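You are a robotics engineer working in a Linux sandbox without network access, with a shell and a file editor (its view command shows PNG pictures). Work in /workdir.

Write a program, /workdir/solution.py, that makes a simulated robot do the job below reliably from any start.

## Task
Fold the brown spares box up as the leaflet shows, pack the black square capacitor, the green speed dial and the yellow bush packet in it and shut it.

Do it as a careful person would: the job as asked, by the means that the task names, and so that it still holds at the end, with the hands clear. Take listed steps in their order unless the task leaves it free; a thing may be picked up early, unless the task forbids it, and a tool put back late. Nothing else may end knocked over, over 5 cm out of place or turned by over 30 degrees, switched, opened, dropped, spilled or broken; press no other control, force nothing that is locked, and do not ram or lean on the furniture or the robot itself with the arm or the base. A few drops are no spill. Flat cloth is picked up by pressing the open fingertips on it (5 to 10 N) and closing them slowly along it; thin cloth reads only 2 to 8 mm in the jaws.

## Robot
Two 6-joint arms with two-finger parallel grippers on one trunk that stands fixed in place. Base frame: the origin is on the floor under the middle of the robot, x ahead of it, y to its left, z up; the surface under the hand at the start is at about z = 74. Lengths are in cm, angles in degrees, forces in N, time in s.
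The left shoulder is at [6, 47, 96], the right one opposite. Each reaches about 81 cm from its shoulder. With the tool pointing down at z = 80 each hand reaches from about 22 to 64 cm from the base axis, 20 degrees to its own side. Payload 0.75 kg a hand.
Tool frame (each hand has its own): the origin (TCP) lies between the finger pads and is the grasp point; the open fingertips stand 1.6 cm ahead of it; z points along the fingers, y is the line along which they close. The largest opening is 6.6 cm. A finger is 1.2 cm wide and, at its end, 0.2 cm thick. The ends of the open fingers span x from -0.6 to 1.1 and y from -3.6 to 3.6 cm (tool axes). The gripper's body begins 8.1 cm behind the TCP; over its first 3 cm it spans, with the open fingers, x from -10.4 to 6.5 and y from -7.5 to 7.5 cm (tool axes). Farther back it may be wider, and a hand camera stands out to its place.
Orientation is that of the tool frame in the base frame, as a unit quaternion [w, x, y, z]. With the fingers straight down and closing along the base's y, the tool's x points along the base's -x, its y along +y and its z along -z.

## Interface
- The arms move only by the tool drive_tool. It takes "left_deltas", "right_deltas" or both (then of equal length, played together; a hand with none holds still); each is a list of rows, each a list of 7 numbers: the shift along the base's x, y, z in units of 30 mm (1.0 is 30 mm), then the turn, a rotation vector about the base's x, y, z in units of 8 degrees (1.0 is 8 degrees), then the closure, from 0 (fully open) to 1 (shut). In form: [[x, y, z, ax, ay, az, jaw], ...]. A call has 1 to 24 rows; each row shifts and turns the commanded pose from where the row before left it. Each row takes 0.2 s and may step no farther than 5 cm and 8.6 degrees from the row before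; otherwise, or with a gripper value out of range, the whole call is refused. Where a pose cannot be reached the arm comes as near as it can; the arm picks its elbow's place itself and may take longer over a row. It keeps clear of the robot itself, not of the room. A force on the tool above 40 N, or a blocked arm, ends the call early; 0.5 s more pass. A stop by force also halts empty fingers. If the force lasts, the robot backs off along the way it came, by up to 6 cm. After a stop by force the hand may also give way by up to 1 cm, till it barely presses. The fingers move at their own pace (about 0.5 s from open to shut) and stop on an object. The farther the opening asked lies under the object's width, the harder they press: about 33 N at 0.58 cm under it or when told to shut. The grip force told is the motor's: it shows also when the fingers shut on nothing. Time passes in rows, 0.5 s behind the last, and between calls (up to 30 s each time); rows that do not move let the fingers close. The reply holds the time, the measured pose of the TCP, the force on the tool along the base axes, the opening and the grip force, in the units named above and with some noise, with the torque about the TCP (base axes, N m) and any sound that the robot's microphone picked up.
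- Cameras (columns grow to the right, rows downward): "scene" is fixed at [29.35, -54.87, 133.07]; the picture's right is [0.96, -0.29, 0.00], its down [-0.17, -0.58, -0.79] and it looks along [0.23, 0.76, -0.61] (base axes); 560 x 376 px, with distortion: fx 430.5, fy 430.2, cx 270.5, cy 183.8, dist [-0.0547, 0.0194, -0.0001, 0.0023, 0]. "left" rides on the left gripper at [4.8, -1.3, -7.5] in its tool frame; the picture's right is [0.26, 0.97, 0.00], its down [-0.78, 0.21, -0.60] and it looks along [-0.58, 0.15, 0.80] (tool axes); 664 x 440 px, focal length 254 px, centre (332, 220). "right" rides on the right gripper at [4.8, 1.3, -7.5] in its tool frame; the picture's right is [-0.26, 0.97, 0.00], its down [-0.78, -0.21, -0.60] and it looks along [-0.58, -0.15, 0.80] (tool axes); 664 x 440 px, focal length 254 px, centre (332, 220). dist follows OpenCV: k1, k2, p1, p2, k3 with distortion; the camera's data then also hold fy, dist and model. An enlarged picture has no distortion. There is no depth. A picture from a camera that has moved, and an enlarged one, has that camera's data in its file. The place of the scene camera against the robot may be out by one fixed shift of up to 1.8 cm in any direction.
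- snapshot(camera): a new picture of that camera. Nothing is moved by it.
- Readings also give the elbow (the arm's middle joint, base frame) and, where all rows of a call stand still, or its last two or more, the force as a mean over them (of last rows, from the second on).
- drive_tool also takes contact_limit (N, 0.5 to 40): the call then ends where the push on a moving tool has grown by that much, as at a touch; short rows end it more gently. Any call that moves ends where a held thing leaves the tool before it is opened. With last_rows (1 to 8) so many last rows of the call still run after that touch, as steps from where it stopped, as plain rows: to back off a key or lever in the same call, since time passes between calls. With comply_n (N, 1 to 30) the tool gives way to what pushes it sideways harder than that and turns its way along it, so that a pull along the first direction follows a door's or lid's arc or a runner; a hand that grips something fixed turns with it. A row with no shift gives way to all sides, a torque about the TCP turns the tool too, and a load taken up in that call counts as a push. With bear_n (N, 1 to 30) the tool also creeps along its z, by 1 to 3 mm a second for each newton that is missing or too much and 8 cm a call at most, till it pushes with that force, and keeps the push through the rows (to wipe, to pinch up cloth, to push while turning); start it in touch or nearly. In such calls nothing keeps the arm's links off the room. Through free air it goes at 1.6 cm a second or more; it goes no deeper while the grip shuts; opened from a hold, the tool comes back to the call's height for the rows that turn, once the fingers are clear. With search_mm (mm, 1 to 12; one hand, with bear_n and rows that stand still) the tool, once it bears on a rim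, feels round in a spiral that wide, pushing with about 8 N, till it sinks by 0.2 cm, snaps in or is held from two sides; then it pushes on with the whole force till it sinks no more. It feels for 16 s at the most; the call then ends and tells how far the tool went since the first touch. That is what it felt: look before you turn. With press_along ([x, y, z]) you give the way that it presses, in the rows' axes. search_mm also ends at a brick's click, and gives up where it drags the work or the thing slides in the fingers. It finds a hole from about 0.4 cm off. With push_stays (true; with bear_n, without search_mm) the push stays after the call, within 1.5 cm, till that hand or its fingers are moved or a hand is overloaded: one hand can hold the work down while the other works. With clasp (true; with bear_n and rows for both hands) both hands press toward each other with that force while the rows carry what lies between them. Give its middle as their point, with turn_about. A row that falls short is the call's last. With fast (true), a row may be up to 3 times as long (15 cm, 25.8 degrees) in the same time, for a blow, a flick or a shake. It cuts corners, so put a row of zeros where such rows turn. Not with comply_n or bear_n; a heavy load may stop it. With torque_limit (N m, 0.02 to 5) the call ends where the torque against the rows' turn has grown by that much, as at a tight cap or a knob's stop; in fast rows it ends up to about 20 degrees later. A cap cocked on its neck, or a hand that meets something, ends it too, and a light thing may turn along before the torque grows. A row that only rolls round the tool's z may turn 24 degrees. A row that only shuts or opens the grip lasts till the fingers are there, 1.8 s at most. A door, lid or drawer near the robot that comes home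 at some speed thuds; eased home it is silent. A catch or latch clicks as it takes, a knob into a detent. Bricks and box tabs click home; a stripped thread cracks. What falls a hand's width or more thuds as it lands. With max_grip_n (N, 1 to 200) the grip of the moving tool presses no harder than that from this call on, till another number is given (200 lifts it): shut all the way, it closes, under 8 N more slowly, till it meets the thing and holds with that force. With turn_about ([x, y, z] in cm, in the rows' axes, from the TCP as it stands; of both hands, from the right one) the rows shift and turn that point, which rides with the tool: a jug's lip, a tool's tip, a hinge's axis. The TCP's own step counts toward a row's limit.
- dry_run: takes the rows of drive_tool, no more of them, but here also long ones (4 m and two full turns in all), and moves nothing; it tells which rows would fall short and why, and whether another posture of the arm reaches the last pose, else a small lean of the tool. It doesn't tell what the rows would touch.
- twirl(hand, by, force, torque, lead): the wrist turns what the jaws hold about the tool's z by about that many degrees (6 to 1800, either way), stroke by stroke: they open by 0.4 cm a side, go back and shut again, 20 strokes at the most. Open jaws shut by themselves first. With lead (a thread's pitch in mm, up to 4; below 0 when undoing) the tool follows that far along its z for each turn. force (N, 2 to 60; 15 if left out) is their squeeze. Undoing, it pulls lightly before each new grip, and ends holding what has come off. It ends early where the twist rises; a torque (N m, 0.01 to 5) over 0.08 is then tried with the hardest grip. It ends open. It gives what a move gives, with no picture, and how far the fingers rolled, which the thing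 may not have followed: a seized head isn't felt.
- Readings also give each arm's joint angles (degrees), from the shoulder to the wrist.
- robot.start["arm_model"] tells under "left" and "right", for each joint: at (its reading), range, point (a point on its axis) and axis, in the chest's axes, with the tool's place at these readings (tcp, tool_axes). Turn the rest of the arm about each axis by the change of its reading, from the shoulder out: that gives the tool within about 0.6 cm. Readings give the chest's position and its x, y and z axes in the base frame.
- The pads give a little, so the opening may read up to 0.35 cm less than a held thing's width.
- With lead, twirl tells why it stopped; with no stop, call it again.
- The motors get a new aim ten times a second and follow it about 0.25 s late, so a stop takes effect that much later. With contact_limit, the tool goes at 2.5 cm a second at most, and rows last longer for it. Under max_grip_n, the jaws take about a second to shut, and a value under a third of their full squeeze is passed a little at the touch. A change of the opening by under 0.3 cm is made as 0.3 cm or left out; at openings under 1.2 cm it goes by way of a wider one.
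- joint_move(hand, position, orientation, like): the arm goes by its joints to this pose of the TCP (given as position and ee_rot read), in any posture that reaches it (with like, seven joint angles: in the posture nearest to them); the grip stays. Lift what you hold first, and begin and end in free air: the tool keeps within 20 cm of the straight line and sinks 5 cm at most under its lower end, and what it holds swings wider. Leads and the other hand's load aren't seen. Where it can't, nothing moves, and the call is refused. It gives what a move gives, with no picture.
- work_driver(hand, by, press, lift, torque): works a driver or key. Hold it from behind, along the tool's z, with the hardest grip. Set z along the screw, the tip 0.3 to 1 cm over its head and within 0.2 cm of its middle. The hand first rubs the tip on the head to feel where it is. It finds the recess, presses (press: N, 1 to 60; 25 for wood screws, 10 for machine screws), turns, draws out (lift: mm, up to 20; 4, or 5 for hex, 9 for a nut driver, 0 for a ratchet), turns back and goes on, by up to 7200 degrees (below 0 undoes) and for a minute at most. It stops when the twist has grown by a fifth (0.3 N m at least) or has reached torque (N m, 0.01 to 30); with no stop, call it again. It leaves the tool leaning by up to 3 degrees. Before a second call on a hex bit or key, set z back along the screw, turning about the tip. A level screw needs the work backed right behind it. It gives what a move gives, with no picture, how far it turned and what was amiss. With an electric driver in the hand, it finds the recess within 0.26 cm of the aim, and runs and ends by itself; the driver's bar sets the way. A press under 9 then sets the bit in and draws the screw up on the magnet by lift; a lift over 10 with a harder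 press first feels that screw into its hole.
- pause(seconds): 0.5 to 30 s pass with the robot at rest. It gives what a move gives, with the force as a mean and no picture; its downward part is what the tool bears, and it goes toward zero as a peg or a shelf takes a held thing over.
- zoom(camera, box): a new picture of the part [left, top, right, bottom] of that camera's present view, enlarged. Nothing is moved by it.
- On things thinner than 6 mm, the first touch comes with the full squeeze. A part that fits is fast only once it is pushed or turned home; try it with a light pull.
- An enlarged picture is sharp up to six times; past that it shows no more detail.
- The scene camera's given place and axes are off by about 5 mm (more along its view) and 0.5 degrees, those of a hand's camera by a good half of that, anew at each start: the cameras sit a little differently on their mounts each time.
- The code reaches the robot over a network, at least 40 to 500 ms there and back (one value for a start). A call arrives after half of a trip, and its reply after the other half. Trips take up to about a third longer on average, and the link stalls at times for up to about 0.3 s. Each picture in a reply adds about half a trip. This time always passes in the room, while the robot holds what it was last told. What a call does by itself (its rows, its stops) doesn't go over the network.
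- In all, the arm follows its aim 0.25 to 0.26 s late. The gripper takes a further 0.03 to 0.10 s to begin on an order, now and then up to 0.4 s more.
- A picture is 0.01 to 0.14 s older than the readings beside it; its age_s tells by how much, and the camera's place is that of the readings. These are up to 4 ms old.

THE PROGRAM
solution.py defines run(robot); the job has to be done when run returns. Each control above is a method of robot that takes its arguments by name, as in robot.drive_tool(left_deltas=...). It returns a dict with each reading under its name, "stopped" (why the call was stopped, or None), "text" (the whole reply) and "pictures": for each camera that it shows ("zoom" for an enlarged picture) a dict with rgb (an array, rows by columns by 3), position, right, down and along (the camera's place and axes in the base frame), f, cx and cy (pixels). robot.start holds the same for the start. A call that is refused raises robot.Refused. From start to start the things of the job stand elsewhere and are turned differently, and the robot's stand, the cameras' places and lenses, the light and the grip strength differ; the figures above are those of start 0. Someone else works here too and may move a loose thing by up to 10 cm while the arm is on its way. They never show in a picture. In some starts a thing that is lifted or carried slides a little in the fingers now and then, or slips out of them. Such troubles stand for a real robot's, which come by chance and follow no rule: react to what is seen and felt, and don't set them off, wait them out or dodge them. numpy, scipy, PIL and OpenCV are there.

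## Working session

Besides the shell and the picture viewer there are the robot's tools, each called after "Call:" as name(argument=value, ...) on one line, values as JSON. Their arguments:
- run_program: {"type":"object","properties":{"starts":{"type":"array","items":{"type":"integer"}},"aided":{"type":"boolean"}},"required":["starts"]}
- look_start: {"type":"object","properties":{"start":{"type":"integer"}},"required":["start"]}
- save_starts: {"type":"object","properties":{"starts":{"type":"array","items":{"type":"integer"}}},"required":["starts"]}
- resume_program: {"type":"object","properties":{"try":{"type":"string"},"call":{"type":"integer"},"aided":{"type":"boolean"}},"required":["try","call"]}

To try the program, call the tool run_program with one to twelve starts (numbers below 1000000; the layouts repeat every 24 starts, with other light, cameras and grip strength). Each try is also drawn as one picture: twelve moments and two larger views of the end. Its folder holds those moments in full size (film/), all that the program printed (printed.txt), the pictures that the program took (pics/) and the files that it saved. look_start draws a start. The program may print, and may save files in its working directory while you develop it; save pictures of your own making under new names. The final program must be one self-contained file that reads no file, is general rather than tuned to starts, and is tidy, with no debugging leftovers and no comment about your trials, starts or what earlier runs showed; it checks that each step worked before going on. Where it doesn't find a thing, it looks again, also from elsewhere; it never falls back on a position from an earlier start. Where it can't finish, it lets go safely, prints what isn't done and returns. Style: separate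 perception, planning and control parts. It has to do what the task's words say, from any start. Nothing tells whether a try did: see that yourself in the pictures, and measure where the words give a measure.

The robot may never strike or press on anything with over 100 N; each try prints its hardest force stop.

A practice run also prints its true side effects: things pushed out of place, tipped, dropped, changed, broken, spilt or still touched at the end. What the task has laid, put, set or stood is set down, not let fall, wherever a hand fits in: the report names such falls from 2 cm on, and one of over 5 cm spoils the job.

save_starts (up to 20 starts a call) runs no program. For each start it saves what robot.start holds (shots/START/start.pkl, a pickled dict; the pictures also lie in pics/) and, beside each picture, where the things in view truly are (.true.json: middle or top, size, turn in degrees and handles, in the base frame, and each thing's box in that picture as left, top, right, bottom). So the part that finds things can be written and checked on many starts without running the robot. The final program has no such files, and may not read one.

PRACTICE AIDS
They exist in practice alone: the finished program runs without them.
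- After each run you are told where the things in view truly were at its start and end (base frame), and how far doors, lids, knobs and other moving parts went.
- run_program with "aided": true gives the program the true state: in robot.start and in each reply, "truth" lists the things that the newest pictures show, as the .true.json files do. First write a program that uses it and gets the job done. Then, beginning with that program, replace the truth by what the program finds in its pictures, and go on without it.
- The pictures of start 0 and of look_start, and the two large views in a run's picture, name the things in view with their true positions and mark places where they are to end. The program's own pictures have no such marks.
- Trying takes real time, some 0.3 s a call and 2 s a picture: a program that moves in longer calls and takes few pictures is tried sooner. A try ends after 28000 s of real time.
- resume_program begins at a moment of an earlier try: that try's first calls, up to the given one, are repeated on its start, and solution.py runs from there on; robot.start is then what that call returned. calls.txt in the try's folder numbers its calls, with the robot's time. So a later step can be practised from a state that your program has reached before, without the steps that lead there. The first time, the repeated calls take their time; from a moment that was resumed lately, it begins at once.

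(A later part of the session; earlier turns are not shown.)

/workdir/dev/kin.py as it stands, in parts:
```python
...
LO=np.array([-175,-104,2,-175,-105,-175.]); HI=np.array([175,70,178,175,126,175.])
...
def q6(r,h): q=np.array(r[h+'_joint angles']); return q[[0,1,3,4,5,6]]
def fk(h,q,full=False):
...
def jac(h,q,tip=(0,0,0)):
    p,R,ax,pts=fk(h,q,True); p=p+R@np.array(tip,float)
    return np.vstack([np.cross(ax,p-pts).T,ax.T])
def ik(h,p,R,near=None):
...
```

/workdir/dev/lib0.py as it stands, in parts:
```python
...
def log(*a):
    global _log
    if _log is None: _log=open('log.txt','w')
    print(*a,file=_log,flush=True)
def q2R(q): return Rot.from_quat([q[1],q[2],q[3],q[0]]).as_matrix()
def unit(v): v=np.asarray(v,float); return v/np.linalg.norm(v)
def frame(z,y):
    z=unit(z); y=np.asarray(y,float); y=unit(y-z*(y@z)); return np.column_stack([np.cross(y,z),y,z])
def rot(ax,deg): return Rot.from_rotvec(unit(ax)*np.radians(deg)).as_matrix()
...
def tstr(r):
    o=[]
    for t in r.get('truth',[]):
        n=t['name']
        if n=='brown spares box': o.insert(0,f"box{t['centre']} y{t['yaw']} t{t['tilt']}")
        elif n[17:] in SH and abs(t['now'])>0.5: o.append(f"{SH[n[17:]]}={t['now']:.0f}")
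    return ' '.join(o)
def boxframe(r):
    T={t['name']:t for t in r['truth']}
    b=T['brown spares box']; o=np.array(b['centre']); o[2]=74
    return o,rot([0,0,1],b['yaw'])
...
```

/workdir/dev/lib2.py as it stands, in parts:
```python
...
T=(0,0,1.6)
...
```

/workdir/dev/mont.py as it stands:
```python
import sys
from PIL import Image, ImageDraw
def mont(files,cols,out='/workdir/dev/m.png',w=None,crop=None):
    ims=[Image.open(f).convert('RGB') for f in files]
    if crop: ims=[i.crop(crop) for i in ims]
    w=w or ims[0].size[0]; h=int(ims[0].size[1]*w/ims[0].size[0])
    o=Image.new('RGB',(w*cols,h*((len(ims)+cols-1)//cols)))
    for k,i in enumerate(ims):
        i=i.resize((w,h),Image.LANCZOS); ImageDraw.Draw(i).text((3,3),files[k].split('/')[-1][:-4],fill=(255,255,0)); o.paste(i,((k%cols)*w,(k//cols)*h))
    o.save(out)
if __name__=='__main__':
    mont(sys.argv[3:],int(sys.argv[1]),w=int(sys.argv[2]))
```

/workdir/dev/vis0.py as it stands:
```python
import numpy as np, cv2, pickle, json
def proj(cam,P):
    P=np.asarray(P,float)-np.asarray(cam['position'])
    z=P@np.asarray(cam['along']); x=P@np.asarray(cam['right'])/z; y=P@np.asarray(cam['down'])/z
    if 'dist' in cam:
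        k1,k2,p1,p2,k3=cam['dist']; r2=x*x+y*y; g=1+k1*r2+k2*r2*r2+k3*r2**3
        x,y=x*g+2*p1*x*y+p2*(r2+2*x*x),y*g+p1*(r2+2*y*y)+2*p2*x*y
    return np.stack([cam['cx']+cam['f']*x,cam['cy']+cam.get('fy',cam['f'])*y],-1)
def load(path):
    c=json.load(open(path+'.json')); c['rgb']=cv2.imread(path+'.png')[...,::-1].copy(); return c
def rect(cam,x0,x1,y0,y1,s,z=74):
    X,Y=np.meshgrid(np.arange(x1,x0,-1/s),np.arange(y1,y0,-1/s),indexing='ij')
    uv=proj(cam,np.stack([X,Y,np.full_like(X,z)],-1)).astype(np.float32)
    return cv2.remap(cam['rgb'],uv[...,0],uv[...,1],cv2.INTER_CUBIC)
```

```bash
cd /workdir
cat > dev/lib3.py <<'EOF'
from lib0 import *
from kin import *
PLAY=np.array([0.15,0.6,0.4,0.12,0.2,0.12]); KJ=np.array([70,265,280,25,100,20.])
UP=np.array([0,0,1.]); Z3=np.zeros(3)
def rv(R): return Rot.from_matrix(R).as_rotvec()
class Arm:
    def __init__(s,bot,h):
        s.bot=bot; s.h=h; s.t=np.array([0.25,0,1.6]); s.read(); s.qc=s.q.copy(); s.qd=s.q.copy(); s.o=np.zeros(6); s.f=Z3
        s.jaw=max(0,1-bot.last[h+'_width']/6.6); s.dirn=np.zeros(6)
    def read(s):
        r=s.bot.last; h=s.h; s.p=np.array(r[h+'_position']); s.R=q2R(r[h+'_ee_rot'])
        q=q6(r,h)
        for _ in range(2):
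            p,R=fk(h,q); J=jac(h,q); e=np.r_[s.p-p,rv(s.R@R.T)*5]; J[3:]*=5
            q=q+np.degrees(np.linalg.solve(J.T@J+np.eye(6)*0.5,J.T@e))
        s.q=q; s.F=np.array(r[h+'_wrist_force']); s.w=r[h+'_width']
    @property
    def tip(s): return s.p+s.R@s.t
    @property
    def des(s): p,R=fk(s.h,s.qd); return p+R@s.t,R
    def ff(s,q,f): return np.degrees(jac(s.h,q,s.t)[:3].T@f/100/KJ)
    def row(s,qc):
        pa,Ra=fk(s.h,s.qc); pb,Rb=fk(s.h,qc); s.qc=qc
        d=(pb-pa); r=np.degrees(rv(Rb@Ra.T)); m=int(max(1,np.ceil(np.linalg.norm(d)/4.9),np.ceil(np.linalg.norm(r)/8.5)))
        return [list(map(float,[*(d/3/m),*(r/8/m),s.jaw]))]*m
    def plan(s,way,step,astep):
        """way: dicts p,R,jaw,f,n"""
        rows=[]; s.dirn=np.zeros(6)
        for w in way:
            a,R0=s.des; f0=s.f
            if w.get('jaw') is not None: s.jaw=w['jaw']
            p=a if w.get('p') is None else np.asarray(w['p'],float); R=R0 if w.get('R') is None else w['R']; f=f0 if w.get('f') is None else np.asarray(w['f'],float)
            v=rv(R@R0.T); n=int(max(w.get('n',1),np.ceil(max(np.linalg.norm(p-a),np.linalg.norm(p-R@s.t-a+R0@s.t))/step),np.ceil(np.degrees(np.linalg.norm(v))/astep)))
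            for i in range(1,n+1):
                Ri=Rot.from_rotvec(v*i/n).as_matrix()@R0; pi=a+(p-a)*i/n-Ri@s.t
                q=ik(s.h,pi,Ri)
                if q is None: raise RuntimeError(f'unreachable {s.h} {pi}')
                q=q+360*np.round((s.qd-q)/360)
                if (q<LO).any() or (q>HI).any(): raise RuntimeError(f'limit {s.h} {q}')
                dq=q-s.qd
                s.o=np.clip(s.o+25*dq,-PLAY,PLAY)
                s.dirn=np.where(s.dirn*dq>0,s.dirn+dq,dq); s.qd=q; s.f=f0+(f-f0)*i/n
                rows+=s.row(q+s.o+s.ff(q,s.f))
        return rows
    def sync(s):
        """in free air: take the reading as the wanted pose"""
        o=np.clip(s.qc-s.q,-PLAY,PLAY); moved=np.abs(s.dirn)>0.6
        o[moved]=(np.sign(s.dirn)*PLAY)[moved]
        s.o=o; s.qc=s.q+o; s.qd=s.q.copy(); s.f=Z3
    def here(s):
        """in contact: wanted pose := reading, command kept"""
        s.qd=s.q.copy()
class Bot:
    def __init__(s,robot,prev=None):
        s.r=robot; s.last=robot.start; s.arm={h:Arm(s,h) for h in('left','right')}; s.hist={}; s.mem={}; s.verbose=False
        if prev:
            H=pickle.load(open(f'/workdir/runs/{prev}/state.pkl','rb')); t=s.last['time']
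            k=max(k for k in H if k<=t+0.01); s.hist={a:b for a,b in H.items() if a<=k}
            for h,a in s.arm.items(): a.qc,a.qd,a.jaw,a.o,a.f,a.t=H[k][h]
            s.mem=dict(H[k]['mem'])
    def save(s):
        s.hist[s.last['time']]={**{h:(a.qc.copy(),a.qd.copy(),a.jaw,a.o.copy(),a.f,a.t) for h,a in s.arm.items()},'mem':dict(s.mem)}; pickle.dump(s.hist,open('state.pkl','wb'))
    def play(s,rows,**kw):
        n=max(map(len,rows.values()))
        for h in rows: rows[h]=rows[h]+[[0,0,0,0,0,0,s.arm[h].jaw]]*(n-len(rows[h]))
        for i in range(0,n,24):
            s.last=s.r.drive_tool(**{h+'_deltas':r[i:i+24] for h,r in rows.items()},**kw)
            for a in s.arm.values(): a.read()
            ex=[l for l in s.last['text'].split('\n') if not l.startswith(('left_','right_','time','chest','left j','right j','truth','stops so','stopped in'))]
            if ex: log('TXT',ex)
            if any('out of reach' in l or 'would meet' in l for l in ex): raise RuntimeError('short')
            if s.last['stopped']:
                log('STOP',s.last['stopped'][:90])
                for h in rows: a=s.arm[h]; a.qc=a.q.copy(); a.qd=a.q.copy(); a.o=np.zeros(6); a.f=Z3; a.dirn=np.zeros(6)
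                break
    def path(s,h,way,step=2.5,astep=7,free=False,**kw):
        a=s.arm[h]; s.play({h:a.plan(way,step,astep)},**kw); s.show(h)
        if free: a.sync()
        s.save()
    def go(s,h,p=None,R=None,jaw=None,f=None,n=1,**kw): s.path(h,[dict(p=p,R=R,jaw=jaw,f=f,n=n)],**kw)
    def to(s,h,p,R=None,jaw=None,tol=0.1,n=3,**kw):
        a=s.arm[h]; R=a.des[1] if R is None else R
        for i in range(n):
            s.go(h,p,R,jaw,f=Z3,free=True,**kw)
            if np.linalg.norm(a.tip-p)<tol: break
    def show(s,h,force=False):
        if not (s.verbose or force): return
        a=s.arm[h]
        log(h[0],s.last['time'],s.loc(h),'e',(s.B.T@(a.tip-a.des[0])).round(1),'F',(s.B.T@a.F).round(0),'|',tstr(s.last))
    def snap(s,c):
        r=s.r.snapshot(camera=c); log('  snap',c,tstr(r)); return r
    def setbox(s,r=None): s.o,s.B=boxframe(r or s.last)
    def W(s,*p): return s.o+s.B@np.array(p,float)
    def loc(s,h): return s.B.T@(s.arm[h].tip-s.o)
    def pick(s,h,p,z,n,half=0.0):
        """tool z and pad normal n (box frame); picks the finger; sets the working point"""
        best=None
        for sg in (1,-1):
            R=frame(s.B@z,-sg*(s.B@n)); F=np.array([0.25,sg*half,1.6]); q=ik(h,s.W(*p)-R@F,R)
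            if q is not None and (best is None or abs(q[5])<best[0]): best=(abs(q[5]),R,F)
        s.arm[h].t=best[2]; return best[1]
    def touch(s,h,p,N=3):
        """come down on p (box frame) till the tip is held up; leaves it bearing N"""
        a=s.arm[h]; z=0.2
        for i in range(6):
            s.go(h,s.W(p[0],p[1],z),step=0.6)
            if s.loc(h)[2]-z>0.3 and a.F[2]>5: break
            z-=0.4
        a.here(); s.go(h,f=-UP*N,n=2); return s.loc(h)[2]
    def hold(s,h,x,y,z,n=(1,0,0),N=15):
        R=s.pick(h,(x,y,0),z,n)
        s.to(h,s.W(x,y,10),R,1,n=1); s.to(h,s.W(x,y,1.5),R,1,n=2); s.touch(h,(x,y),N); s.show(h,True)
    def up(s,h,dz=10): s.go(h,f=Z3); s.go(h,s.arm[h].des[0]+UP*dz,free=True)
    def pry(s,h,e,d,L,tilt=20,N=7,top=60,skew=0,follow=0.3):
        e=np.r_[e,0.]; d=np.r_[d,0.]; t=np.radians(tilt); A=s.arm[h]; ax=np.cross(UP,d)
        R=s.pick(h,e,d*np.sin(t)-UP*np.cos(t)+ax*skew,d*np.cos(t)+UP*np.sin(t),3.3)
        s.to(h,s.W(*(e-1.4*d+UP*9)),R,0,n=1); s.to(h,s.W(*(e-1.4*d+UP*1.3)),R,0,n=2); s.snap(h)
        z0=s.touch(h,e-1.4*d,1.5); s.show(h,True); D=s.B@d
        for i in range(10):
            s.go(h,A.des[0]+D*0.4,f=D*1.5-UP*1.5)
            if (A.des[0]-A.tip)@D>0.55: break
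        s.show(h,True); A.here(); s.go(h,f=D*N-UP*0.5,n=3); A.here(); s.show(h,True)
        H=A.tip+D*L; R=A.R; s.mem['H']=H; s.mem['D']=D
        for a in [4,8,15,25,35,45,60,75,90]:
            if a>top: break
            u=-D*np.cos(np.radians(a))+UP*np.sin(np.radians(a))
            s.go(h,H+u*L,rot(s.B@ax,a*follow)@R,f=-u*N,n=2); s.show(h,True)
        return H,D
EOF
cat > dev/e12.py <<'EOF'
import sys; sys.path.insert(0,'/workdir/dev')
from lib3 import *
def run(robot):
    b=Bot(robot); b.setbox(); h='right'
    b.hold('left',-10.5,1,[0.3,-0.3,-1],n=(0,1,0))
    b.setbox()
    H,D=b.pry(h,(-10.6,-13.7),(0,1),5.9,tilt=30,follow=0)
    P=lambda a,r:H+r*(-D*np.cos(np.radians(a))+UP*np.sin(np.radians(a)))
    b.snap(h); b.verbose=True
    b.path(h,[dict(f=Z3),dict(p=P(60,7.5)),dict(p=P(3,7.5))],free=True)
    if 'LFE' not in tstr(b.last): return
    b.go(h,P(4,4.5))
    for top in (45,75,90,105,120,140):
        b.path(h,[dict(p=P(a,4.3)) for a in np.linspace(20,top,6)])
        b.path(h,[dict(p=P(a,4.3)) for a in np.linspace(top,10,6)])
        if top in(90,140): b.snap(h); log(tstr(robot.pause(seconds=10)))
EOF
cp dev/e12.py solution.py
```

```text
(no output)
```

Call:
run_program(starts=[8], aided=true)

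```text
start 8: the program crashed; ended at 67 s after 41 calls; force stops 1, the hardest at 40 N; side effects: parcel left side is still touched; parcel left front ear is still touched; picture: runs/023_start8/film.png
truly, at the start (base frame, cm): brown spares box middle [44.5, 16.8, 74.1], turned -15.0 degrees; black square capacitor middle [68.1, 24.9, 74.9], turned -136.0 degrees; brown spares box inside top [44.5, 17.0, 74.3], turned -15.0 degrees; green speed dial middle [56.9, -9.8, 74.9], turned 122.0 degrees; yellow bush packet middle [62.9, 12.1, 74.9], turned 49.0 degrees; brown spares box lid middle [50.0, 37.2, 74.1], turned to 0.0 degrees (shut 90.0, open 0.0); long spacer middle [41.8, 51.5, 78.6], turned 90.0 degrees; brown spares box left lid wing middle [40.7, 40.1, 74.1], turned to 0.0 degrees (shut 90.0, open 0.0); brown spares box back wall middle [47.3, 27.3, 74.1], turned to -0.0 degrees (shut 90.0, open 0.0); brown spares box lid flap middle [52.6, 46.7, 74.1], turned to 0.0 degrees (shut 90.0, open 0.0); brown spares box inner wall middle [40.1, 0.6, 74.1], turned to -0.0 degrees (shut 90.0, open 0.0); brown spares box left back ear middle [36.9, 30.0, 74.1], turned to 0.0 degrees (shut 90.0, open 0.0); brown spares box wall top middle [40.9, 3.5, 74.1], turned to -0.0 degrees (shut 90.0, open 0.0); long spacer middle [41.8, 56.5, 78.6], turned 90.0 degrees; brown spares box right lid wing middle [59.5, 35.0, 74.1], turned to 0.0 degrees (shut 90.0, open 0.0); brass thumb nut middle [36.8, 51.5, 75.5], turned 90.0 degrees
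truly, at the end (base frame, cm): brown spares box middle [45.2, 17.4, 74.1], turned -14.0 degrees; black square capacitor middle [68.1, 24.9, 74.9], turned -136.0 degrees; brown spares box inside top [45.2, 17.6, 74.3], turned -14.0 degrees; green speed dial middle [56.9, -9.8, 74.9], turned 122.0 degrees; yellow bush packet middle [62.9, 12.1, 74.9], turned 49.0 degrees; brown spares box left side middle [34.7, 20.0, 74.1], turned to -0.0 degrees (shut 90.0, open 0.0); brown spares box left front ear middle [32.1, 9.6, 74.1], turned to -0.0 degrees (shut 90.0, open 0.0); brown spares box left back ear middle [37.4, 30.5, 74.2], turned to 0.2 degrees (shut 90.0, open 0.0); brown spares box front wall middle [42.6, 6.9, 74.2], turned to 0.0 degrees (shut 90.0, open 0.0); brown spares box wall top middle [41.8, 4.0, 74.2], turned to -0.0 degrees (shut 90.0, open 0.0); brown spares box inner wall middle [41.1, 1.2, 74.2], turned to -0.0 degrees (shut 90.0, open 0.0); brown spares box back wall middle [47.8, 27.9, 74.2], turned to 0.0 degrees (shut 90.0, open 0.0); brown spares box left lid wing middle [41.0, 40.6, 74.2], turned to 0.0 degrees (shut 90.0, open 0.0); brown spares box right front ear middle [53.0, 4.3, 74.2], turned to 0.0 degrees (shut 90.0, open 0.0); brown spares box right side middle [55.7, 14.8, 74.2], turned to -0.0 degrees (shut 90.0, open 0.0); brown spares box lid middle [50.4, 37.9, 74.1], turned to -0.0 degrees (shut 90.0, open 0.0)
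truly, parts that move: brown spares box lid turns from 90 (shut) to 0 (open) degrees: 0 at the start, 0 to 0 on the way, -0 at the end; brown spares box left lid wing turns from 90 (shut) to 0 (open) degrees: 0 at the start, 0 to 0 on the way, 0 at the end; brown spares box back wall turns from 90 (shut) to 0 (open) degrees: -0 at the start, -0 to -0 on the way, 0 at the end; brown spares box lid flap turns from 90 (shut) to 0 (open) degrees: 0 at the start, 0 to 0 on the way, 0 at the end; brown spares box inner wall turns from 90 (shut) to 0 (open) degrees: -0 at the start, -0 to -0 on the way, -0 at the end; brown spares box left back ear turns from 90 (shut) to 0 (open) degrees: 0 at the start, 0 to 0.2 on the way, 0.2 at the end; brown spares box wall top turns from 90 (shut) to 0 (open) degrees: -0 at the start, -0 to -0 on the way, -0 at the end; brown spares box right lid wing turns from 90 (shut) to 0 (open) degrees: 0 at the start, 0 to 0 on the way, 0 at the end
Traceback (most recent call last):
  File "solution.py", line 14, in run
    b.path(h,[dict(p=P(a,4.3)) for a in np.linspace(20,top,6)])
    ~~~~~~^^^^^^^^^^^^^^^^^^^^^^^^^^^^^^^^^^^^^^^^^^^^^^^^^^^^^
  File "/workdir/dev/lib3.py", line 77, in path
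    a=s.arm[h]; s.play({h:a.plan(way,step,astep)},**kw); s.show(h)
                          ~~~~~~^^^^^^^^^^^^^^^^
  File "/workdir/dev/lib3.py", line 39, in plan
    if (q<LO).any() or (q>HI).any(): raise RuntimeError(f'limit {s.h} {q}')
                                     ^^^^^^^^^^^^^^^^^^^^^^^^^^^^^^^^^^^^^^
RuntimeError: limit right [63.76 70.08 27.92  8.5  52.25 76.43]
```

```bash
cd /workdir; d=$(ls -d runs/*|tail -1); cat $d/log.txt | cut -c1-260 | tail -40
```

```text
l 7.8 [-10.45   1.01   0.61] e [0. 0. 0.] F [-4.  2. 21.] | box[44.7, 16.7, 74.1] y-15.0 t0
  snap right box[44.7, 16.7, 74.1] y-15.0 t0
r 18.6 [-10.33 -14.59  -0.59] e [ 0.   0.2 -0. ] F [-2. -8.  9.] | box[44.7, 16.7, 74.1] y-15.0 t0
r 22.5 [ -9.91 -13.75  -0.6 ] e [ 0.5 -0.6 -0. ] F [ -4. -28.  20.] | box[44.9, 17.1, 74.1] y-15.0 t0
r 23.9 [ -9.92 -13.74  -0.61] e [ 0.  0. -0.] F [ -3. -23.  10.] | box[44.9, 17.1, 74.1] y-15.0 t0
r 25.1 [ -9.95 -13.75  -0.61] e [-0.  -0.  -0.4] F [ 0. -8. -1.] | box[44.9, 17.2, 74.1] y-15.0 t0
r 26.2 [ -9.93 -13.75  -0.51] e [-0.  -0.1 -0.7] F [ -1. -10.  -2.] | box[44.9, 17.2, 74.2] y-15.0 t0 LFE=1
r 27.4 [ -9.94 -13.77  -0.4 ] e [-0.  -0.2 -1.3] F [ 0. -8. -3.] | box[44.9, 17.2, 74.1] y-15.0 t0 LFE=2
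r 28.5 [ -9.88 -13.75   0.03] e [ 0.  -0.6 -1.9] F [ -1. -10.  -3.] | box[44.9, 17.2, 74.1] y-15.0 t0 LFE=6
r 29.7 [ -9.8  -13.64   0.7 ] e [ 0.1 -1.  -2.1] F [ -1. -16.  -1.] | box[44.9, 17.2, 74.2] y-15.0 t0 LFE=13
r 30.9 [-10.14 -12.15   2.26] e [-0.2 -0.1 -1.3] F [-1. -5.  0.] | box[45.1, 17.4, 74.2] y-14.0 t0 LFE=3
r 32.0 [-10.23 -11.05   3.1 ] e [-0.3 -0.3 -1.4] F [-1. -7.  0.] | box[45.1, 17.4, 74.2] y-14.0 t0 LFE=3
  snap right box[45.1, 17.4, 74.1] y-14.0 t0 LFE=3
r 34.1 [ -9.95 -15.1   -0.58] e [-0.   0.2 -0.4] F [ 0. -1. 10.] | box[45.1, 17.4, 74.2] y-14.0 t0 LFE=3
STOP stopped in row 2 (right hand): the force on the tool passed its limit at 40 N (the reading
r 35.4 [ -9.86 -14.46  -0.58] e [ 0. -0.  0.] F [1. 4. 4.] | box[45.1, 17.3, 74.2] y-14.0 t0 LFE=3
r 37.5 [ -9.88 -11.23   2.07] e [ 0.  -0.4 -0.4] F [-2. -7.  1.] | box[45.1, 17.3, 74.1] y-14.0 t0 LFE=3
r 39.5 [-10.04 -12.42   0.04] e [-0.1 -0.4 -0.1] F [0. 0. 1.] | box[45.1, 17.3, 74.1] y-14.0 t0 LFE=3
r 41.4 [-9.83 -9.34  3.28] e [ 0.1 -0.4 -0.3] F [-1. -7.  2.] | box[45.1, 17.3, 74.1] y-14.0 t0 LFE=3
r 43.5 [ -9.81 -12.53  -0.2 ] e [ 0.1 -0.5 -0.3] F [0. 2. 1.] | box[45.1, 17.3, 74.1] y-14.0 t0 LFE=1
r 45.5 [-9.79 -8.22  3.36] e [ 0.1 -0.4 -0.3] F [-2. -8.  2.] | box[45.1, 17.3, 74.1] y-14.0 t0 LFE=2
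r 47.4 [ -9.81 -12.25  -0.03] e [ 0.1 -0.2 -0.2] F [1. 2. 0.] | box[45.1, 17.3, 74.1] y-14.0 t0 LFE=2
  snap right box[45.1, 17.3, 74.1] y-14.0 t0 LFE=2
box[45.1, 17.3, 74.1] y-14.0 t0
r 60.6 [-9.89 -6.97  3.17] e [ 0.  -0.2 -0.4] F [-2. -9.  0.] | box[45.1, 17.3, 74.1] y-14.0 t0 LFE=2
r 62.7 [ -9.87 -12.4   -0.36] e [ 0.  -0.3 -0.5] F [-0.  2.  8.] | box[45.1, 17.3, 74.2] y-14.0 t0
r 64.6 [-9.81 -5.92  2.56] e [ 0.1 -0.2 -0.6] F [ -2. -12.   2.] | box[45.2, 17.4, 74.2] y-14.0 t0 LFE=2
r 66.6 [ -9.93 -12.5   -0.37] e [-0.  -0.4 -0.5] F [0. 1. 7.] | box[45.2, 17.4, 74.1] y-14.0 t0
```

```bash
cd /workdir; grep -n "22.5\|23.9" runs/023_start8/calls.txt; cat > dev/e13.py <<'EOF'
import sys; sys.path.insert(0,'/workdir/dev')
from lib3 import *
from vis0 import proj
def run(robot):
    b=Bot(robot,'023_start8'); s=b; h='right'; r=b.snap(h); b.setbox(r); A=b.arm[h]; D=b.B@[0,1,0]; L=5.9
    cam=r['pictures'][h]; u,v=proj(cam,A.tip); box=[int(u-55),int(v-37),int(u+55),int(v+37)]; log(box)
    zoom=lambda:robot.zoom(camera=h,box=box)
    zoom(); b.verbose=True
    A.here(); A.o*=0; b.go(h,f=D*5,n=2); A.here()
    H=A.tip+D*L
    for k in range(9):
        a=np.degrees(np.arctan2((A.tip-H)[2],-(A.tip-H)@D))+8
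        u=-D*np.cos(np.radians(a))+UP*np.sin(np.radians(a))
        b.go(h,H+u*L,f=-u*4,n=1); log(np.linalg.norm(A.tip-H).round(2),a)
        if k%2==0: zoom()
EOF
cp dev/e13.py solution.py
```

```text
18:18 22.5 s drive_tool
19:19 23.9 s drive_tool
```

Call:
resume_program(try="023_start8", call=19, aided=true)

```text
start 8: the program ran to its end; ended at 37 s after 17 calls; force stops 0; side effects: parcel left side is still touched; parcel left front ear is still touched; picture: runs/024_start8/film.png
truly, at the start (base frame, cm): brown spares box middle [44.5, 16.8, 74.1], turned -15.0 degrees; black square capacitor middle [68.1, 24.9, 74.9], turned -136.0 degrees; brown spares box inside top [44.5, 17.0, 74.3], turned -15.0 degrees; green speed dial middle [56.9, -9.8, 74.9], turned 122.0 degrees; yellow bush packet middle [62.9, 12.1, 74.9], turned 49.0 degrees; brown spares box lid middle [50.0, 37.2, 74.1], turned to 0.0 degrees (shut 90.0, open 0.0); long spacer middle [41.8, 51.5, 78.6], turned 90.0 degrees; brown spares box left lid wing middle [40.7, 40.1, 74.1], turned to 0.0 degrees (shut 90.0, open 0.0); brown spares box back wall middle [47.3, 27.3, 74.1], turned to -0.0 degrees (shut 90.0, open 0.0); brown spares box lid flap middle [52.6, 46.7, 74.1], turned to 0.0 degrees (shut 90.0, open 0.0); brown spares box inner wall middle [40.1, 0.6, 74.1], turned to -0.0 degrees (shut 90.0, open 0.0); brown spares box left back ear middle [36.9, 30.0, 74.1], turned to 0.0 degrees (shut 90.0, open 0.0); brown spares box wall top middle [40.9, 3.5, 74.1], turned to -0.0 degrees (shut 90.0, open 0.0); long spacer middle [41.8, 56.5, 78.6], turned 90.0 degrees; brown spares box right lid wing middle [59.5, 35.0, 74.1], turned to 0.0 degrees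 (shut 90.0, open 0.0); brass thumb nut middle [36.8, 51.5, 75.5], turned 90.0 degrees
truly, at the end (base frame, cm): brown spares box middle [44.9, 17.2, 74.1], turned -15.0 degrees; black square capacitor middle [68.1, 24.9, 74.9], turned -136.0 degrees; brown spares box inside top [45.0, 17.3, 74.3], turned -15.0 degrees; green speed dial middle [56.9, -9.8, 74.9], turned 122.0 degrees; yellow bush packet middle [62.9, 12.1, 74.9], turned 49.0 degrees; brown spares box left side middle [34.5, 19.9, 74.1], turned to -0.0 degrees (shut 90.0, open 0.0); brown spares box left front ear middle [31.8, 9.5, 74.4], turned to 4.0 degrees (shut 90.0, open 0.0); brown spares box left back ear middle [37.2, 30.3, 74.2], turned to 0.1 degrees (shut 90.0, open 0.0); brown spares box front wall middle [42.2, 6.7, 74.2], turned to 0.0 degrees (shut 90.0, open 0.0); brown spares box wall top middle [41.5, 3.8, 74.2], turned to -0.0 degrees (shut 90.0, open 0.0); brown spares box inner wall middle [40.7, 0.9, 74.2], turned to -0.0 degrees (shut 90.0, open 0.0); brown spares box back wall middle [47.7, 27.7, 74.2], turned to 0.0 degrees (shut 90.0, open 0.0); brown spares box right front ear middle [52.7, 4.1, 74.2], turned to 0.0 degrees (shut 90.0, open 0.0); brown spares box left lid wing middle [40.9, 40.4, 74.2], turned to 0.0 degrees (shut 90.0, open 0.0); brown spares box right side middle [55.4, 14.5, 74.2], turned to 0.0 degrees (shut 90.0, open 0.0); brown spares box lid middle [50.2, 37.6, 74.2], turned to -0.0 degrees (shut 90.0, open 0.0)
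truly, parts that move: brown spares box lid turns from 90 (shut) to 0 (open) degrees: 0 at the start, 0 to 0 on the way, -0 at the end; brown spares box left lid wing turns from 90 (shut) to 0 (open) degrees: 0 at the start, 0 to 0 on the way, 0 at the end; brown spares box back wall turns from 90 (shut) to 0 (open) degrees: -0 at the start, -0 to -0 on the way, 0 at the end; brown spares box lid flap turns from 90 (shut) to 0 (open) degrees: 0 at the start, 0 to 0 on the way, 0 at the end; brown spares box inner wall turns from 90 (shut) to 0 (open) degrees: -0 at the start, -0 to -0 on the way, -0 at the end; brown spares box left back ear turns from 90 (shut) to 0 (open) degrees: 0 at the start, 0 to 0.1 on the way, 0.1 at the end; brown spares box wall top turns from 90 (shut) to 0 (open) degrees: -0 at the start, -0 to -0 on the way, -0 at the end; brown spares box right lid wing turns from 90 (shut) to 0 (open) degrees: 0 at the start, 0 to 0 on the way, 0 at the end
```

```bash
cd /workdir; d=$(ls -d runs/*|tail -1); cat $d/log.txt | cut -c1-260 | tail -40; python dev/mont.py 3 440 $d/pics/*zoom*.png
```

```text
  snap right box[44.9, 17.1, 74.1] y-15.0 t0
[199, 159, 309, 233]
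r 25.8 [-10.03 -14.15  -0.61] e [-0.  0.  0.] F [ -1. -14.   5.] | box[44.9, 17.2, 74.1] y-15.0 t0
r 26.8 [-10.04 -14.21  -0.44] e [-0.  -0.1 -0.7] F [-1. -9. -1.] | box[44.9, 17.2, 74.2] y-15.0 t0 LFE=2
5.96 8.0
r 28.1 [-10.04 -14.21  -0.4 ] e [-0.  -0.1 -0.8] F [-0. -9. -2.] | box[44.9, 17.2, 74.1] y-15.0 t0 LFE=2
5.96 9.635455585061031
r 29.2 [-10.01 -14.2   -0.35] e [ 0.  -0.1 -0.8] F [-1. -9. -1.] | box[44.9, 17.2, 74.1] y-15.0 t0 LFE=2
5.96 10.034557634354934
r 30.6 [-10.01 -14.2   -0.31] e [ 0.  -0.1 -0.8] F [-1. -9. -1.] | box[44.9, 17.2, 74.1] y-15.0 t0 LFE=3
5.96 10.5269351275945
r 31.5 [-10.01 -14.2   -0.31] e [ 0.  -0.2 -0.8] F [-2. -9. -1.] | box[44.9, 17.2, 74.1] y-15.0 t0 LFE=3
5.95 10.910699461822269
r 32.8 [-10.01 -14.2   -0.28] e [ 0.  -0.2 -0.8] F [ -1. -10.   0.] | box[44.9, 17.2, 74.1] y-15.0 t0 LFE=3
5.95 10.946245937988074
r 33.8 [-10.   -14.19  -0.26] e [ 0.  -0.2 -0.8] F [-0. -7. -2.] | box[44.9, 17.2, 74.1] y-15.0 t0 LFE=4
5.95 11.23457785621269
r 35.2 [-10.   -14.16  -0.24] e [ 0.  -0.1 -0.8] F [ 0. -8. -1.] | box[44.9, 17.2, 74.1] y-15.0 t0 LFE=4
5.92 11.428198121019264
r 36.1 [-10.   -14.16  -0.23] e [ 0.  -0.1 -0.8] F [ 0. -9.  0.] | box[44.9, 17.2, 74.1] y-15.0 t0 LFE=4
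5.92 11.639620082332298
```

View /workdir/dev/m.png

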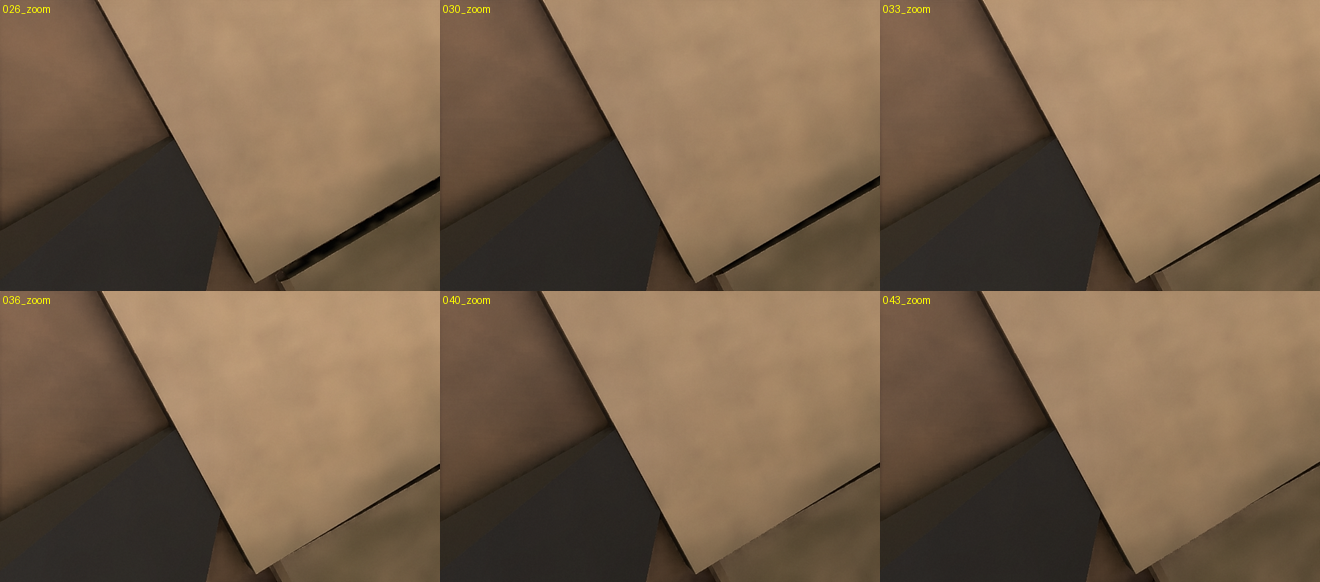

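```bash
cd /workdir; cat > dev/e13.py <<'EOF'
import sys; sys.path.insert(0,'/workdir/dev')
from lib3 import *
from vis0 import proj
def run(robot):
    b=Bot(robot,'023_start8'); s=b; h='right'; r=b.snap(h); b.setbox(r); A=b.arm[h]; D=b.B@[0,1,0]; L=5.9
    cam=r['pictures'][h]; u,v=proj(cam,A.tip); box=[int(u-55),int(v-37),int(u+55),int(v+37)]
    zoom=lambda:robot.zoom(camera=h,box=box)
    A.here(); A.o*=0; b.go(h,f=D*5,n=2); A.here()
    H=A.tip+D*L
    def nudge(d):
        p,R=fk(h,A.qc); q=ik(h,p+d,R); b.play({h:A.row(q)}); b.save()
    for k in range(30):
        u=unit((A.tip-H)-np.cross(UP,D)*((A.tip-H)@np.cross(UP,D))); t=np.cross(np.cross(UP,D),u); N=A.F@u; rr=(A.tip-H)@u
        pc,Rc=fk(h,A.qc)
        log(k,b.loc(h),round(rr,2),'N',N.round(0),'T',(A.F@t).round(1),'lead',(np.array([u,t])@(pc+Rc@A.t-A.tip)).round(2),(A.qc-A.q)[[1,2,4]].round(1),tstr(b.last)[28:])
        if rr<5.3: break
        nudge(t*0.35-u*np.clip((9-N)/30,-.2,.2))
        if k%5==4: zoom()
    zoom(); b.snap(h)
EOF
cp dev/e13.py solution.py
```

```text
(no output)
```

Call:
resume_program(try="023_start8", call=19, aided=true)

```text
start 8: the program ran to its end; ended at 46 s after 26 calls; force stops 0; side effects: parcel left side is still touched; picture: runs/025_start8/film.png
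truly, at the start (base frame, cm): brown spares box middle [44.5, 16.8, 74.1], turned -15.0 degrees; black square capacitor middle [68.1, 24.9, 74.9], turned -136.0 degrees; brown spares box inside top [44.5, 17.0, 74.3], turned -15.0 degrees; green speed dial middle [56.9, -9.8, 74.9], turned 122.0 degrees; yellow bush packet middle [62.9, 12.1, 74.9], turned 49.0 degrees; brown spares box lid middle [50.0, 37.2, 74.1], turned to 0.0 degrees (shut 90.0, open 0.0); long spacer middle [41.8, 51.5, 78.6], turned 90.0 degrees; brown spares box left lid wing middle [40.7, 40.1, 74.1], turned to 0.0 degrees (shut 90.0, open 0.0); brown spares box back wall middle [47.3, 27.3, 74.1], turned to -0.0 degrees (shut 90.0, open 0.0); brown spares box lid flap middle [52.6, 46.7, 74.1], turned to 0.0 degrees (shut 90.0, open 0.0); brown spares box inner wall middle [40.1, 0.6, 74.1], turned to -0.0 degrees (shut 90.0, open 0.0); brown spares box left back ear middle [36.9, 30.0, 74.1], turned to 0.0 degrees (shut 90.0, open 0.0); brown spares box wall top middle [40.9, 3.5, 74.1], turned to -0.0 degrees (shut 90.0, open 0.0); long spacer middle [41.8, 56.5, 78.6], turned 90.0 degrees; brown spares box right lid wing middle [59.5, 35.0, 74.1], turned to 0.0 degrees (shut 90.0, open 0.0); brass thumb nut middle [36.8, 51.5, 75.5], turned 90.0 degrees
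truly, at the end (base frame, cm): brown spares box middle [44.9, 17.2, 74.1], turned -15.0 degrees; black square capacitor middle [68.1, 24.9, 74.9], turned -136.0 degrees; brown spares box inside top [45.0, 17.3, 74.3], turned -15.0 degrees; green speed dial middle [56.9, -9.8, 74.9], turned 122.0 degrees; yellow bush packet middle [62.9, 12.1, 74.9], turned 49.0 degrees; brown spares box left side middle [34.5, 19.9, 74.1], turned to -0.0 degrees (shut 90.0, open 0.0); brown spares box left front ear middle [31.8, 9.5, 74.2], turned to 1.6 degrees (shut 90.0, open 0.0); brown spares box left back ear middle [37.2, 30.3, 74.2], turned to 0.1 degrees (shut 90.0, open 0.0); brown spares box front wall middle [42.2, 6.7, 74.2], turned to 0.0 degrees (shut 90.0, open 0.0); brown spares box wall top middle [41.5, 3.8, 74.2], turned to -0.0 degrees (shut 90.0, open 0.0); brown spares box back wall middle [47.7, 27.6, 74.1], turned to 0.0 degrees (shut 90.0, open 0.0); brown spares box inner wall middle [40.7, 0.9, 74.2], turned to -0.0 degrees (shut 90.0, open 0.0); brown spares box left lid wing middle [40.9, 40.4, 74.2], turned to 0.0 degrees (shut 90.0, open 0.0); brown spares box right side middle [55.4, 14.4, 74.2], turned to -0.0 degrees (shut 90.0, open 0.0); brown spares box right front ear middle [52.7, 4.0, 74.2], turned to 0.0 degrees (shut 90.0, open 0.0); brown spares box lid middle [50.2, 37.6, 74.2], turned to -0.0 degrees (shut 90.0, open 0.0)
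truly, parts that move: brown spares box lid turns from 90 (shut) to 0 (open) degrees: 0 at the start, 0 to 0 on the way, -0 at the end; brown spares box left lid wing turns from 90 (shut) to 0 (open) degrees: 0 at the start, 0 to 0 on the way, 0 at the end; brown spares box back wall turns from 90 (shut) to 0 (open) degrees: -0 at the start, -0 to -0 on the way, 0 at the end; brown spares box lid flap turns from 90 (shut) to 0 (open) degrees: 0 at the start, 0 to 0 on the way, 0 at the end; brown spares box inner wall turns from 90 (shut) to 0 (open) degrees: -0 at the start, -0 to -0 on the way, -0 at the end; brown spares box left back ear turns from 90 (shut) to 0 (open) degrees: 0 at the start, 0 to 0.1 on the way, 0.1 at the end; brown spares box wall top turns from 90 (shut) to 0 (open) degrees: -0 at the start, -0 to -0 on the way, -0 at the end; brown spares box right lid wing turns from 90 (shut) to 0 (open) degrees: 0 at the start, 0 to 0 on the way, 0 at the end
```

```bash
cd /workdir; d=$(ls -d runs/*|tail -1); cat $d/log.txt | cut -c1-260 | tail -40; python dev/mont.py 4 330 $d/pics/*zoom*.png
```

```text
  snap right box[44.9, 17.1, 74.1] y-15.0 t0
0 [-10.03 -14.15  -0.61] 5.9 N 14.0 T 5.3 lead [-0.61  0.54] [-0.3 -0.3 -0.6]  t0
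1 [-10.04 -14.16  -0.62] 5.91 N 10.0 T 2.5 lead [-0.47  0.9 ] [-0.9  0.2 -0.5]  t0
2 [-10.05 -14.19  -0.62] 5.94 N 2.0 T -1.0 lead [-0.47  1.24] [-1.4  0.4 -0.4]  t0
3 [-10.05 -14.21  -0.48] 5.96 N 8.0 T -1.6 lead [-0.65  1.47] [-1.4  0.1 -0.5]  t0 LFE=1
4 [-10.04 -14.21  -0.42] 5.96 N 5.0 T -2.3 lead [-0.68  1.77] [-1.7  0.1 -0.3]  t0 LFE=2
5 [-10.01 -14.21  -0.31] 5.97 N 5.0 T -2.7 lead [-0.76  2.02] [-1.9 -0.  -0.2]  t0 LFE=3
6 [ -9.99 -14.22  -0.24] 5.98 N 5.0 T -2.6 lead [-0.88  2.31] [-2.  -0.4  0.1]  t0 LFE=4
7 [ -9.98 -14.21  -0.06] 5.98 N 5.0 T -3.6 lead [-0.94  2.51] [-2.  -0.6  0.1]  t0 LFE=5
8 [ -9.96 -14.17   0.2 ] 5.97 N 8.0 T -2.7 lead [-0.95  2.64] [-2.1 -0.4 -0.5]  t0 LFE=8
9 [ -9.96 -14.12   0.46] 5.97 N 6.0 T -3.4 lead [-0.84  2.77] [-2.1 -0.7 -0.1]  t0 LFE=10
10 [ -9.94 -14.1    0.62] 5.98 N 9.0 T -3.7 lead [-0.88  2.98] [-2.1 -1.  -0.1]  t0 LFE=12
11 [ -9.92 -14.03   0.9 ] 5.97 N 10.0 T -3.7 lead [-0.71  3.08] [-2.2 -0.7 -0.5]  t0 LFE=15
12 [-10.08 -13.16   2.1 ] 5.61 N -1.0 T -1.7 lead [0.37 2.02] [-2.   0.3 -0.3]  t0 LFE=2
13 [-10.09 -12.53   2.77] 5.45 N 1.0 T -2.4 lead [0.64 1.39] [-1.5  0.1  0.3]  t0 LFE=2
14 [-10.08 -11.97   3.54] 5.58 N 2.0 T -2.9 lead [0.52 0.71] [-1.   0.2  0.1]  t0 LFE=2
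15 [ -9.97 -11.37   4.32] 5.84 N 3.0 T -5.1 lead [0.16 0.08] [-0.3  0.2  0.2]  t0 LFE=2
16 [ -9.97 -10.92   4.48] 5.75 N 3.0 T -6.3 lead [ 0.07 -0.04] [-0.2  0.3  0.1]  t0 LFE=2
17 [ -9.96 -10.5    4.46] 5.55 N 3.0 T -5.7 lead [ 0.08 -0.06] [-0.3  0.4  0.1]  t0 LFE=2
18 [-10.07 -10.11   4.49] 5.43 N 4.0 T -6.5 lead [ 0.02 -0.08] [-0.2  0.3  0.1]  t0 LFE=2
19 [-10.12  -9.81   4.34] 5.19 N 3.0 T -6.1 lead [0.08 0.03] [-0.1 -0.   0.2]  t0 LFE=2
  snap right box[44.9, 17.2, 74.1] y-15.0 t0 LFE=2
```

View /workdir/dev/m.png

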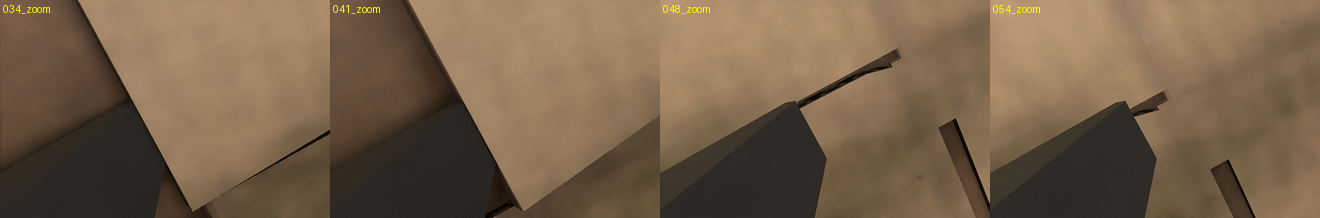

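```bash
cd /workdir; cat > dev/e13.py <<'EOF'
import sys; sys.path.insert(0,'/workdir/dev')
from lib3 import *
def run(robot):
    b=Bot(robot,'023_start8'); s=b; h='right'; r=b.snap(h); b.setbox(r); A=b.arm[h]; D=b.B@[0,1,0]; L=5.9
    def st(tag):
        pc,Rc=fk(h,A.qc); log(tag,b.last['time'],b.loc(h),'lead',b.B.T@(pc+Rc@A.t-A.tip),(A.qc-A.q)[[1,2,4]].round(1),A.q[[1,2,4]].round(1),(b.B.T@A.F).round(1),tstr(b.last)[31:])
    def nudge(d,n=1):
        p,R=fk(h,A.qc); rows=[]
        for i in range(n): rows+=A.row(ik(h,p+b.B@d*(i+1)/n,R))
        b.play({h:rows}); b.save(); st('n')
    def poll(*ts):
        for t in ts: b.last=robot.pause(seconds=t); A.read(); st('p')
    A.here(); A.o*=0; b.go(h,f=D*5,n=2); st('0')
    nudge(np.array([0,0.3,2.5]),3); poll(1,2,4)
    nudge(np.array([0,-3,0.]),3); poll(1,2,4)
    nudge(np.array([0,0,4.]),2); poll(0.5,2)
    nudge(np.array([0,0,-4.]),2); poll(0.5,2)
    nudge(np.array([0,0,15.]),4); poll(0.5,2)
    nudge(np.array([0,-20,-10.]),8); poll(0.5)
    nudge(np.array([0,0,8.]),2); poll(0.5,2)
EOF
cp dev/e13.py solution.py
```

```text
(no output)
```

Call:
resume_program(try="023_start8", call=19)

```text
start 8: the program crashed; ended at 24 s after 1 calls; force stops 0; side effects: parcel left side is still touched; parcel left front ear is still touched; picture: runs/026_start8/film.png
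truly, at the start (base frame, cm): brown spares box middle [44.5, 16.8, 74.1], turned -15.0 degrees; black square capacitor middle [68.1, 24.9, 74.9], turned -136.0 degrees; brown spares box inside top [44.5, 17.0, 74.3], turned -15.0 degrees; green speed dial middle [56.9, -9.8, 74.9], turned 122.0 degrees; yellow bush packet middle [62.9, 12.1, 74.9], turned 49.0 degrees; brown spares box lid middle [50.0, 37.2, 74.1], turned to 0.0 degrees (shut 90.0, open 0.0); long spacer middle [41.8, 51.5, 78.6], turned 90.0 degrees; brown spares box left lid wing middle [40.7, 40.1, 74.1], turned to 0.0 degrees (shut 90.0, open 0.0); brown spares box back wall middle [47.3, 27.3, 74.1], turned to -0.0 degrees (shut 90.0, open 0.0); brown spares box lid flap middle [52.6, 46.7, 74.1], turned to 0.0 degrees (shut 90.0, open 0.0); brown spares box inner wall middle [40.1, 0.6, 74.1], turned to -0.0 degrees (shut 90.0, open 0.0); brown spares box left back ear middle [36.9, 30.0, 74.1], turned to 0.0 degrees (shut 90.0, open 0.0); brown spares box wall top middle [40.9, 3.5, 74.1], turned to -0.0 degrees (shut 90.0, open 0.0); long spacer middle [41.8, 56.5, 78.6], turned 90.0 degrees; brown spares box right lid wing middle [59.5, 35.0, 74.1], turned to 0.0 degrees (shut 90.0, open 0.0); brass thumb nut middle [36.8, 51.5, 75.5], turned 90.0 degrees
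truly, at the end (base frame, cm): brown spares box middle [44.9, 17.1, 74.1], turned -15.0 degrees; black square capacitor middle [68.1, 24.9, 74.9], turned -136.0 degrees; brown spares box inside top [45.0, 17.3, 74.3], turned -15.0 degrees; green speed dial middle [56.9, -9.8, 74.9], turned 122.0 degrees; yellow bush packet middle [62.9, 12.1, 74.9], turned 49.0 degrees; brown spares box left side middle [34.5, 19.9, 74.1], turned to -0.0 degrees (shut 90.0, open 0.0); brown spares box left front ear middle [31.8, 9.5, 74.1], turned to 0.0 degrees (shut 90.0, open 0.0); brown spares box left back ear middle [37.2, 30.3, 74.2], turned to 0.1 degrees (shut 90.0, open 0.0); brown spares box front wall middle [42.2, 6.7, 74.2], turned to 0.0 degrees (shut 90.0, open 0.0); brown spares box wall top middle [41.5, 3.8, 74.2], turned to -0.0 degrees (shut 90.0, open 0.0); brown spares box inner wall middle [40.7, 0.9, 74.2], turned to -0.0 degrees (shut 90.0, open 0.0); brown spares box back wall middle [47.7, 27.6, 74.1], turned to 0.0 degrees (shut 90.0, open 0.0); brown spares box right front ear middle [52.7, 4.0, 74.2], turned to 0.0 degrees (shut 90.0, open 0.0); brown spares box left lid wing middle [40.9, 40.4, 74.2], turned to 0.0 degrees (shut 90.0, open 0.0); brown spares box right side middle [55.4, 14.4, 74.2], turned to 0.0 degrees (shut 90.0, open 0.0); brown spares box lid middle [50.2, 37.6, 74.2], turned to -0.0 degrees (shut 90.0, open 0.0)
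truly, parts that move: brown spares box lid turns from 90 (shut) to 0 (open) degrees: 0 at the start, 0 to 0 on the way, -0 at the end; brown spares box left lid wing turns from 90 (shut) to 0 (open) degrees: 0 at the start, 0 to 0 on the way, 0 at the end; brown spares box back wall turns from 90 (shut) to 0 (open) degrees: -0 at the start, -0 to -0 on the way, 0 at the end; brown spares box lid flap turns from 90 (shut) to 0 (open) degrees: 0 at the start, 0 to 0 on the way, 0 at the end; brown spares box inner wall turns from 90 (shut) to 0 (open) degrees: -0 at the start, -0 to -0 on the way, -0 at the end; brown spares box left back ear turns from 90 (shut) to 0 (open) degrees: 0 at the start, 0 to 0.1 on the way, 0.1 at the end; brown spares box wall top turns from 90 (shut) to 0 (open) degrees: -0 at the start, -0 to -0 on the way, -0 at the end; brown spares box right lid wing turns from 90 (shut) to 0 (open) degrees: 0 at the start, 0 to 0 on the way, 0 at the end
Traceback (most recent call last):
  File "solution.py", line 4, in run
    b=Bot(robot,'023_start8'); s=b; h='right'; r=b.snap(h); b.setbox(r); A=b.arm[h]; D=b.B@[0,1,0]; L=5.9
                                                            ~~~~~~~~^^^
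  File "/workdir/dev/lib3.py", line 92, in setbox
    def setbox(s,r=None): s.o,s.B=boxframe(r or s.last)
                                  ~~~~~~~~^^^^^^^^^^^^^
  File "/workdir/dev/lib0.py", line 23, in boxframe
    T={t['name']:t for t in r['truth']}
                            ~^^^^^^^^^
KeyError: 'truth'
```

```bash
cd /workdir; d=$(ls -d runs/*|tail -1); cat $d/log.txt | cut -c1-260 | tail -40
```

```text
  snap right 
```

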